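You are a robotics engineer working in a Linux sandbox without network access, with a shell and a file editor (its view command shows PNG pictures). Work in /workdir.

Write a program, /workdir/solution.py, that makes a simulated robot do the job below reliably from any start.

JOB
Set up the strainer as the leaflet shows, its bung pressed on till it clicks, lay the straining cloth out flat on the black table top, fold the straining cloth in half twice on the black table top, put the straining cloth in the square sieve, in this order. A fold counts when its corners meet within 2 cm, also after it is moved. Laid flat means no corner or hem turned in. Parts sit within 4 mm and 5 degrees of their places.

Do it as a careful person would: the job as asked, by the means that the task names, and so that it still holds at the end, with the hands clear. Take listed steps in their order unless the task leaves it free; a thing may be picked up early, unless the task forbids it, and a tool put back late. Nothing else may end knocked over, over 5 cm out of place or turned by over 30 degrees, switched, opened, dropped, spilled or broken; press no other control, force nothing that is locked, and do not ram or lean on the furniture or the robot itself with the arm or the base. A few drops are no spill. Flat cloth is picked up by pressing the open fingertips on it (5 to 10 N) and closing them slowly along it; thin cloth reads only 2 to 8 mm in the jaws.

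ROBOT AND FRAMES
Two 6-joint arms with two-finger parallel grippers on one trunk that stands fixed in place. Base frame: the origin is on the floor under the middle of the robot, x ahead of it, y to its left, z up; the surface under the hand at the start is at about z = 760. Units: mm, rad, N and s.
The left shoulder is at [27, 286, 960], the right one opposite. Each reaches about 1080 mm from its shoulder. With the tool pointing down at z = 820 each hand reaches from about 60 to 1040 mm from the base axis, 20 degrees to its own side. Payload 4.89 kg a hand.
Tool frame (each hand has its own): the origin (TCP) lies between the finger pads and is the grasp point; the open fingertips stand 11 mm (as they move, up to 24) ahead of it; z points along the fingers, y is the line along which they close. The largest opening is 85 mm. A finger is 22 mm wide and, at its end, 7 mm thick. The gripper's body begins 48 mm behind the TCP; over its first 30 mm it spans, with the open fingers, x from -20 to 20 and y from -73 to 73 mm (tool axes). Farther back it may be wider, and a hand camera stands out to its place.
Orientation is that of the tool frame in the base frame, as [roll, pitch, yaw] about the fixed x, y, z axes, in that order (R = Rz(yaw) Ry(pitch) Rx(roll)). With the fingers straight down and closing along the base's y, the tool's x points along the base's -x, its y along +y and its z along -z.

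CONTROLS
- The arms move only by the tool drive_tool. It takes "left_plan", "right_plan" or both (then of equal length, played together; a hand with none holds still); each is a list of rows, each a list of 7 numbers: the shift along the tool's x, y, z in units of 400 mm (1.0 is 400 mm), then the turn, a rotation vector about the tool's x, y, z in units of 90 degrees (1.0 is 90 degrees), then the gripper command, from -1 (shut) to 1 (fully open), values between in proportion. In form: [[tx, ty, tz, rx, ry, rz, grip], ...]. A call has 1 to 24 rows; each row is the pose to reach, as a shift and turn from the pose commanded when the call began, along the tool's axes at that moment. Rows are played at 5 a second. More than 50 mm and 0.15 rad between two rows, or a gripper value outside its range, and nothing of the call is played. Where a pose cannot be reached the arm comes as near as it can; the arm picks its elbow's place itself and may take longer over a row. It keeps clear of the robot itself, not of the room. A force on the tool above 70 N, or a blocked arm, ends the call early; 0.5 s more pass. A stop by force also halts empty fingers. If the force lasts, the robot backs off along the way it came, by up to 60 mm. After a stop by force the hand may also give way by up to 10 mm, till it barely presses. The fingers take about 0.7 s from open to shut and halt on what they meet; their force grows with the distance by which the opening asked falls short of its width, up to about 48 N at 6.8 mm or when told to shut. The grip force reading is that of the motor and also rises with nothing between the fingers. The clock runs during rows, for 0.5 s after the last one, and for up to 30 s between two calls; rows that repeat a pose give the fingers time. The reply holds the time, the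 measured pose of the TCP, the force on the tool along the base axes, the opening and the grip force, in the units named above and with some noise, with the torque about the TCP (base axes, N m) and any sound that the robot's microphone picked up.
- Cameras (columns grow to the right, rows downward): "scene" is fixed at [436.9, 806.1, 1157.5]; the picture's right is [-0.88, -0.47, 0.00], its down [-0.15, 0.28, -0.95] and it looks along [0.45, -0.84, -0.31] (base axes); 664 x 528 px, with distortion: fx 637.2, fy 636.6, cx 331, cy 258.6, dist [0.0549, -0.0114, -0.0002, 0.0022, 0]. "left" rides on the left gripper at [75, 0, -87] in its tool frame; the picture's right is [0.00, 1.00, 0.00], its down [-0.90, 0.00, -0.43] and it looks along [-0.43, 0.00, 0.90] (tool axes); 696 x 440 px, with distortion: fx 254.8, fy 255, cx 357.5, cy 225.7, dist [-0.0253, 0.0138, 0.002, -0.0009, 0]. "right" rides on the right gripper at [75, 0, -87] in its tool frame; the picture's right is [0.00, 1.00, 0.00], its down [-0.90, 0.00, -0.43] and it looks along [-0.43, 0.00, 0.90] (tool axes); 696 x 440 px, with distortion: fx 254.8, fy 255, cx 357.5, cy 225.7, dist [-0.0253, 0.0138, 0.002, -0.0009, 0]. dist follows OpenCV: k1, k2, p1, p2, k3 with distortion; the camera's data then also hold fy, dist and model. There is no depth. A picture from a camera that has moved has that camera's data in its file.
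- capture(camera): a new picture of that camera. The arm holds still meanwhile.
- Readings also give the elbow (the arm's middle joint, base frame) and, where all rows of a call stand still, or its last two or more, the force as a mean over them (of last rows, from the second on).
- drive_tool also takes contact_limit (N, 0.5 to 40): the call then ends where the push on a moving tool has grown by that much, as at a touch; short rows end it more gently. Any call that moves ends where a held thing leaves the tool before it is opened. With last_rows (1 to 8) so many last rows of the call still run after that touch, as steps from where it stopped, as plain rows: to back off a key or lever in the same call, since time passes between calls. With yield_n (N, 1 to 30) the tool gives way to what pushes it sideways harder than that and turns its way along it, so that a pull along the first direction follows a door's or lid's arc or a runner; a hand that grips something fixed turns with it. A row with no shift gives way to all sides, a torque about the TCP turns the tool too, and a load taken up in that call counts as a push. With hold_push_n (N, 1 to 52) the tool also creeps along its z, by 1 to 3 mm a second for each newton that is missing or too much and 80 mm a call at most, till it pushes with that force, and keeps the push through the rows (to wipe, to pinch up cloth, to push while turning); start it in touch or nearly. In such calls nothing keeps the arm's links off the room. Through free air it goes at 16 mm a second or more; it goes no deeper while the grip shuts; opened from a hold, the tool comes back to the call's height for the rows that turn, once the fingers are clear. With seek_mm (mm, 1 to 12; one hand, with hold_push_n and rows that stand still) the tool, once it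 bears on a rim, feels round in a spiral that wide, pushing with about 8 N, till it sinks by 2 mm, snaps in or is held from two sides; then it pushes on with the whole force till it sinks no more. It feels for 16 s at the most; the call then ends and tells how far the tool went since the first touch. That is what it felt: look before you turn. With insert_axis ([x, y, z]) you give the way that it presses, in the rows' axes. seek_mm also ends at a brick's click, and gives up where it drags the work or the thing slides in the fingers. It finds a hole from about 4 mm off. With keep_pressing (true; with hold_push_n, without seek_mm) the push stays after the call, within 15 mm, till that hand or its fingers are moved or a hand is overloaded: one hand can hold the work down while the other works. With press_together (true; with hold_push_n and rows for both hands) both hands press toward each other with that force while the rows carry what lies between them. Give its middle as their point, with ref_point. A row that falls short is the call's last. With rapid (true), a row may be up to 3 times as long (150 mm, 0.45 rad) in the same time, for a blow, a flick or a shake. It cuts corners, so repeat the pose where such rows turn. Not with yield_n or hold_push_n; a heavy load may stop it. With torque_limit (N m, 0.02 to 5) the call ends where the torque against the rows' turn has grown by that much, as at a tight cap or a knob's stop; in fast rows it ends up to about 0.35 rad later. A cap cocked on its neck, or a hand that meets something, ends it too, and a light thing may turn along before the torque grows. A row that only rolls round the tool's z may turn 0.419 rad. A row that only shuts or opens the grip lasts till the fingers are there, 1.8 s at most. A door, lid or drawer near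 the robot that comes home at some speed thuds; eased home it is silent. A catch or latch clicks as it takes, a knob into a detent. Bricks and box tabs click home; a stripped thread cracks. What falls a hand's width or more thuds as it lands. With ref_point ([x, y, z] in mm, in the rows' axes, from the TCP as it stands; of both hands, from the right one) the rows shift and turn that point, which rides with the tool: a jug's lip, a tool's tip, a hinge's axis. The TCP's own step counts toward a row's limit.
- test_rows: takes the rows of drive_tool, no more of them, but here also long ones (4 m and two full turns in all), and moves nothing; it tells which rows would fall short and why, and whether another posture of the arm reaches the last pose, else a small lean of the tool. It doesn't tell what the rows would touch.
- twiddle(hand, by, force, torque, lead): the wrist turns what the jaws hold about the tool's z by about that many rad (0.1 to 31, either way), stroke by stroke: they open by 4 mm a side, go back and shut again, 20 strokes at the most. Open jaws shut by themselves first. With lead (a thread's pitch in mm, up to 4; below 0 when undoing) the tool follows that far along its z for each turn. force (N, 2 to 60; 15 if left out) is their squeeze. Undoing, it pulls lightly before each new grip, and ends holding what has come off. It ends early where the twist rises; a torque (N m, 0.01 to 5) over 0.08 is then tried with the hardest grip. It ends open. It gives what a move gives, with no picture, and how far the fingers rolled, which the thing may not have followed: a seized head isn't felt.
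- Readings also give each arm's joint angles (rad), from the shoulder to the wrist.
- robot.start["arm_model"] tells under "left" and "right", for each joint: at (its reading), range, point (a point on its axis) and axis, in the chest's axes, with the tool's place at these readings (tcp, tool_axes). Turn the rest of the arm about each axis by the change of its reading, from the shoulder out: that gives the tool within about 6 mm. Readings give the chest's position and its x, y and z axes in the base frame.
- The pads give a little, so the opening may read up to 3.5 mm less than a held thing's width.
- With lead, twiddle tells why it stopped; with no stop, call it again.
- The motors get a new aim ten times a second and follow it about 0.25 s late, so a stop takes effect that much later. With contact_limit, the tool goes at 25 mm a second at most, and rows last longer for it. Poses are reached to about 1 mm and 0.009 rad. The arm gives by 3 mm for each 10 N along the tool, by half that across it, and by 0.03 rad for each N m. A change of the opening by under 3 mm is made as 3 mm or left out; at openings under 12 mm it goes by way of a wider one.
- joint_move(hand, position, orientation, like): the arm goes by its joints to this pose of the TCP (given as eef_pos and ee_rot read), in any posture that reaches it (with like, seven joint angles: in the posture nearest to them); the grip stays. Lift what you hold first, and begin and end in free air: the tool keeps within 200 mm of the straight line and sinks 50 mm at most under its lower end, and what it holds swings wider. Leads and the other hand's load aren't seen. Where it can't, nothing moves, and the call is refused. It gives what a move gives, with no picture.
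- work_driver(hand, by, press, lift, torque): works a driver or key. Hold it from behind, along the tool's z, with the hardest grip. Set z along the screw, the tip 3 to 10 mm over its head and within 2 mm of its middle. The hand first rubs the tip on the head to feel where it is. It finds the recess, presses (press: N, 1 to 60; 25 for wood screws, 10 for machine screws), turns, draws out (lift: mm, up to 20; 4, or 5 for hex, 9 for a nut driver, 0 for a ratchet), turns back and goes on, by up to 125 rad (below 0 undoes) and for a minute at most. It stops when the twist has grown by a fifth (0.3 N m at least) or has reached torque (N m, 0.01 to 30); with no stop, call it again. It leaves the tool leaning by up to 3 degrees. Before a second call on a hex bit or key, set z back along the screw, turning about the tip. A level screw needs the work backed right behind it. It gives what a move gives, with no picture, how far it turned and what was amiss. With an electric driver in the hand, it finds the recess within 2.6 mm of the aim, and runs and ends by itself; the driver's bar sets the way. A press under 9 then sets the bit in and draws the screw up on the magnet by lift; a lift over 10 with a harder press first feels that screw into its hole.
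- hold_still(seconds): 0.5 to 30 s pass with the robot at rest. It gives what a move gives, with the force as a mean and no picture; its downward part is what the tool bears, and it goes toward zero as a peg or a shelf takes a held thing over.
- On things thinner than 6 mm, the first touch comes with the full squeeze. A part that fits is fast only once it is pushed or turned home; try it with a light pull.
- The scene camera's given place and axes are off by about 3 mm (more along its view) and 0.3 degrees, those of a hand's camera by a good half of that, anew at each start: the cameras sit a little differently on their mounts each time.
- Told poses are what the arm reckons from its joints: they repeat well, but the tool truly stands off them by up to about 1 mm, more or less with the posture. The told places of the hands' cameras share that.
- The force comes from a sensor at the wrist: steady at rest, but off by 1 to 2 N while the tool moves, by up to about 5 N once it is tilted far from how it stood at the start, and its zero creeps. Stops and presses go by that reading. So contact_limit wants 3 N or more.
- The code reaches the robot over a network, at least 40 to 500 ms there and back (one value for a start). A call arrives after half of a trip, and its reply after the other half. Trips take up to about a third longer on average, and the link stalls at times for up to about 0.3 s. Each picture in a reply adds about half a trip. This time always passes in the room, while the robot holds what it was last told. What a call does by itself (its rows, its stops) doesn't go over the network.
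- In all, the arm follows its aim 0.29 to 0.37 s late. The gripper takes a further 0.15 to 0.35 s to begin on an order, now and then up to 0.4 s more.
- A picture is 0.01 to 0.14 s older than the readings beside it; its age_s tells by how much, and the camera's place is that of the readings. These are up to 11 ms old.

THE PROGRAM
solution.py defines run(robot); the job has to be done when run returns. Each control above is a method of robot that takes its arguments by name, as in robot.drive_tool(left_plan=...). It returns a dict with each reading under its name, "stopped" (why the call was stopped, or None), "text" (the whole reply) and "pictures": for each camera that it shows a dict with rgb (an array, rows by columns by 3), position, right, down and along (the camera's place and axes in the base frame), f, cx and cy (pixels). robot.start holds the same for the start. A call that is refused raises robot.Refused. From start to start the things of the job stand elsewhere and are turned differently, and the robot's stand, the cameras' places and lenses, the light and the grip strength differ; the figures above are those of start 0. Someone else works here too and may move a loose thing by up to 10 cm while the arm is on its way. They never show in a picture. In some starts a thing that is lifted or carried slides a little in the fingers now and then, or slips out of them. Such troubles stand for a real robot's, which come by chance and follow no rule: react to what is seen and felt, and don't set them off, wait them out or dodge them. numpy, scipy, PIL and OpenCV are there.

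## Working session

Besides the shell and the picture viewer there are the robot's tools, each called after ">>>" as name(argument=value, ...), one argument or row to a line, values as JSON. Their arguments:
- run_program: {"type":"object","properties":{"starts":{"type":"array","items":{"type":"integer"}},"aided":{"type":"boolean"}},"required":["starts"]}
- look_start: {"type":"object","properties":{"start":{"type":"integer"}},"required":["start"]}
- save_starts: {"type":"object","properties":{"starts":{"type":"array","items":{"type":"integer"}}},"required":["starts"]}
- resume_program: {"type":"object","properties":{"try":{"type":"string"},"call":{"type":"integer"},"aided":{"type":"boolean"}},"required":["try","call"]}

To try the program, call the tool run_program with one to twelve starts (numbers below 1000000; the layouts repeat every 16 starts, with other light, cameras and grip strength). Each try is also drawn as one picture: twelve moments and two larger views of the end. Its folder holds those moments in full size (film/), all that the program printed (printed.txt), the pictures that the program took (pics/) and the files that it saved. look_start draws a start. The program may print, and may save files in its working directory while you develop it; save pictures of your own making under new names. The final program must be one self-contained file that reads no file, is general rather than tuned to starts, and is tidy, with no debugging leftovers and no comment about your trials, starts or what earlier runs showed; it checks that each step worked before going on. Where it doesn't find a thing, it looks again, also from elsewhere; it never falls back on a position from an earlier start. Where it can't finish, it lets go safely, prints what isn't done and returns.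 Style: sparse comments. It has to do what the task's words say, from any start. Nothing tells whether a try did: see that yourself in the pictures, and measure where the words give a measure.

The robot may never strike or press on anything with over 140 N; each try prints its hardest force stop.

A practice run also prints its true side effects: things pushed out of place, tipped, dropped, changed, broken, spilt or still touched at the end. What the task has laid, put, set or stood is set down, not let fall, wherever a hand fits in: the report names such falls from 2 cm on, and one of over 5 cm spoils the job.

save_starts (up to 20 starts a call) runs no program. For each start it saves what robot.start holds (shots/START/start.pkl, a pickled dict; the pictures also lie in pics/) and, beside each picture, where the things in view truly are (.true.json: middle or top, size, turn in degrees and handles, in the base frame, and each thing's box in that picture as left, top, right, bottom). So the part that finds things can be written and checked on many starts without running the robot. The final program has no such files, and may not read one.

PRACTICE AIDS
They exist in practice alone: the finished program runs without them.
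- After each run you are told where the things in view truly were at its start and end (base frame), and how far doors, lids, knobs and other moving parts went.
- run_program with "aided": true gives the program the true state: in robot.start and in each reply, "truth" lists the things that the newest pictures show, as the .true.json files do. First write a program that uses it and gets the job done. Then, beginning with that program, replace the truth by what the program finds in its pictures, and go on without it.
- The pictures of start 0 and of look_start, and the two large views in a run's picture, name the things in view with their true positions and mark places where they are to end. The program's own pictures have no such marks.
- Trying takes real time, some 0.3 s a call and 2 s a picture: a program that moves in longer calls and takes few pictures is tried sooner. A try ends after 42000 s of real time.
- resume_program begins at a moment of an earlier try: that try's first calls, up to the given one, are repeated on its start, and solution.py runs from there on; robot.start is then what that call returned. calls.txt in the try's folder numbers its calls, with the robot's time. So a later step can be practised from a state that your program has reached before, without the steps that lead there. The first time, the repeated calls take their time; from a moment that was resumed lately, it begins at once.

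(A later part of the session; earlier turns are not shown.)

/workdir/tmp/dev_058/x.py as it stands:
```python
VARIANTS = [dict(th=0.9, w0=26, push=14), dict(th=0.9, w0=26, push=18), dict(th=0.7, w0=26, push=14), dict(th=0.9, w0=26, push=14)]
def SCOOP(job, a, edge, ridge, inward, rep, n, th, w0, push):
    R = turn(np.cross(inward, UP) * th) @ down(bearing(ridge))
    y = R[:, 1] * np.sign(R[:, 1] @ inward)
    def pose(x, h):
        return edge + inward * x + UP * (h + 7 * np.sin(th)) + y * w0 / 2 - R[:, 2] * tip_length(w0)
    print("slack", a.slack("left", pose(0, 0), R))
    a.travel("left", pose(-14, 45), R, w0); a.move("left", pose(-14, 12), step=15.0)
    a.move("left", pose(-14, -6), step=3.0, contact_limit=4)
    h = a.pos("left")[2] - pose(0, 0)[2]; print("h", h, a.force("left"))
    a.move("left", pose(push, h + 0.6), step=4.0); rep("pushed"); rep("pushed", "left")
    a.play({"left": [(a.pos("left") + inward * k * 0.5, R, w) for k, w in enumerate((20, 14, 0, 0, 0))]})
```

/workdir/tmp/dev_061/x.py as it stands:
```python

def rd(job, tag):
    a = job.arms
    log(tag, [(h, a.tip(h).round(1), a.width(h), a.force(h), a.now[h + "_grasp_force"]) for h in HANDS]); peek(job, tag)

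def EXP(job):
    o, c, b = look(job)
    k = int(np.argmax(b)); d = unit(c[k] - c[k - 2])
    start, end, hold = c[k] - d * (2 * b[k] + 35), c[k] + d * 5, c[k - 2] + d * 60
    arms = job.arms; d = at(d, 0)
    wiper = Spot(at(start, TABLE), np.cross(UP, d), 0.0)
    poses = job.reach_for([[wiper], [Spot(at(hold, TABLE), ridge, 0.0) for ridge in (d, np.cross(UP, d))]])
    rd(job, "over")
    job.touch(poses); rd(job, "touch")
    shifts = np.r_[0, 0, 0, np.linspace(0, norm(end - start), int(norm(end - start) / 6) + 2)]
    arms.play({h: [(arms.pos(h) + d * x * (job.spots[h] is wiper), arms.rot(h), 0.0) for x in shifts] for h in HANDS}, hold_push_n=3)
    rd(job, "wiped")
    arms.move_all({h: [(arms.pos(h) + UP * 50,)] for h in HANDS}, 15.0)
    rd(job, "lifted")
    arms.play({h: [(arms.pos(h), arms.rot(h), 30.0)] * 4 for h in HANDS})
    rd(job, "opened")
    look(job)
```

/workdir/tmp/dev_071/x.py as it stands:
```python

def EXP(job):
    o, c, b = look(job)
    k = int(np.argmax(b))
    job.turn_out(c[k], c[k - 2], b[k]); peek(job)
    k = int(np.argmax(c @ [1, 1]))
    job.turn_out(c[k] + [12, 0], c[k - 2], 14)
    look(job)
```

View /workdir/tmp/a.png

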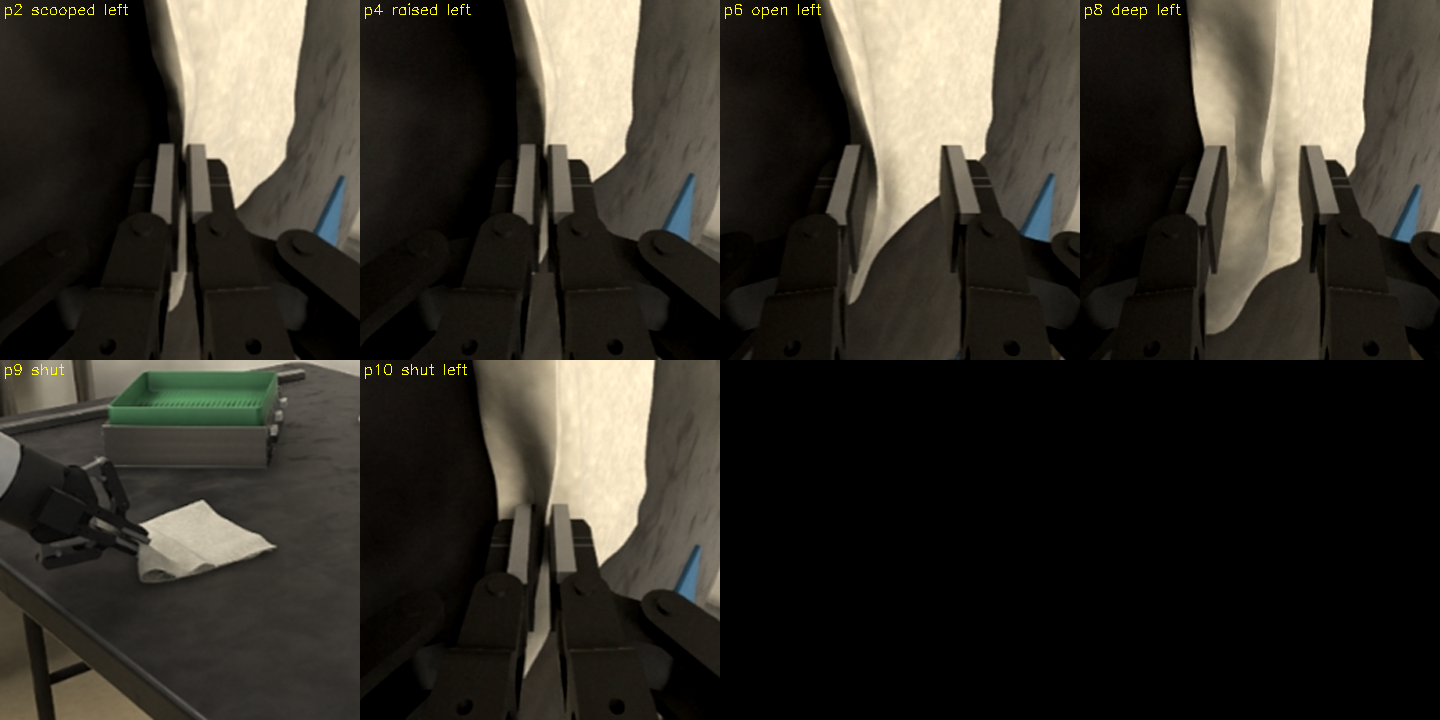

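```bash
cd /workdir; wc -l dev/*.py; cat dev/x.py
```

```text
    99 dev/a_head.py
   193 dev/b_view.py
    81 dev/base0.py
   283 dev/c_parts.py
    36 dev/cam0.py
    32 dev/chain.py
   119 dev/d_table.py
   237 dev/e_arms.py
   154 dev/exp1.py
   741 dev/f_strainer.py
     5 dev/final.py
    21 dev/free.py
   119 dev/g_outline.py
   646 dev/h_cloth.py
    28 dev/hang.py
     4 dev/m1.py
    16 dev/m10.py
    39 dev/m11.py
    16 dev/m12.py
    36 dev/m13.py
     8 dev/m14.py
    29 dev/m15.py
    24 dev/m16.py
    27 dev/m17.py
    14 dev/m18.py
    13 dev/m2.py
    24 dev/m3.py
    45 dev/m4.py
    39 dev/m5.py
    18 dev/m6.py
    22 dev/m7.py
     2 dev/m8.py
     8 dev/m9.py
    15 dev/mont.py
    53 dev/old_exp0.py
    26 dev/st.py
    12 dev/stdata.py
   134 dev/t.py
     3 dev/v1.py
     1 dev/v2.py
     1 dev/v3.py
    63 dev/x.py
    15 dev/y_run.py
    80 dev/z_dev.py
  3581 total

RUN = int(re.search(r"(\d+)_start", os.getcwd()).group(1))
FRAME = {}
def state(job, tag, cams=()):
    K = peek(job, str(tag)); a = job.arms
    o, d = FRAME["a"], FRAME["d"]
    Q = np.c_[(K - o) @ d, (K - o) @ np.cross(UP, d), K[:, 2] - TABLE]
    log("RESULT", tag, [(round(a.width(h), 1), round(a.force(h)[2], 1), round(a.tip(h)[2] - TABLE, 1)) for h in HANDS], Q.round().astype(int).tolist(), "gap", int(max(norm(p - q) for p in K for q in K)))
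    for h in cams:
        _S["tag"] = f"{tag} {h}"; a.look(h)

def look(job):
    o = job.see_cloth(); c, b, s = o.quad()
    log("quad", c.round().tolist(), side_lengths(c).round(), b.round(), round(s, 1), round(o.area / CLOTH_SIDE ** 2, 3), o.cut.mean())
    return o, c, b

ENDS = {85: ([422.0, 61.0], [582.5, 63.0]), 83: ([421.5, 59.5], [581.5, 62.0]), 80: ([422.0, 62.5], [581.0, 59.5]), 95: ([402.5, 153.5], [541.0, 79.0])}
def ends():
    a, b = (at(q, TABLE) for q in ENDS[START])
    FRAME.update(a=a, d=unit(b - a))
    return a, b, unit(b - a)

def place(job, specs):
    """specs: hand -> (place, direction of the camera side, lean toward the camera side, opening)"""
    arms, poses = job.arms, {}
    for h, (q, e, lean, w) in specs.items():
        R = down(bearing(-e), lean)
        poses[h] = on_tips(q, R, w), R
        job.spots[h] = Spot(q, e, w, -e); job.stills[h] = np.zeros(3)
    log("gap", arms.gap(poses), [arms.slack(h, *poses[h]) for h in poses])
    return poses

def go(job, poses):
    job.arms.move_all({h: job.arms.route(h, p + UP * 60, R, job.spots[h].opening) for h, (p, R) in poses.items()})



def side_view(job, q, d, tag):
    """Looks along d at q from low down."""
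    arms = job.arms; hand = "left" if d[1] < 0 else "right"
    R = down(bearing(d), 0.9)
    arms.travel(hand, on_tips(at(q, TABLE + 42) + d * 25, R, 85), R, 85.0); _S["tag"] = tag; arms.look(hand)


def EXP(job):
    arms = job.arms; FRAME.update(a=np.array([420.0, 60, TABLE]), d=np.array([1.0, 0, 0]))
    p, q = np.array([418.0, -10, TABLE]), np.array([431.0, 143, TABLE])
    along = unit(p - q); inward = np.cross(UP, along)
    arms.park("right")
    job.scoop((p + q) / 2 + along * 10, inward)
    state(job, "scooped", ["left"])
    for k in range(2):
        p, R = arms.pos("left"), arms.rot("left")
        arms.move("left", p + UP * 17 + inward * 4, step=6.0)
        if k == 0: state(job, "raised", ["left"])
        with suppress(Slipped):
            job.clamp("left", (14, 26, 26))
        if k == 0: state(job, "open", ["left"])
        arms.move("left", arms.pos("left") + R[:, 2] * 17 / -R[2, 2], None, 26.0, step=5.0)
        state(job, "deep", ["left"])
        job.clamp("left", (18, 13, 0, 0))
        state(job, "shut", ["left"])
        if arms.width("left") > 2.7: break
```

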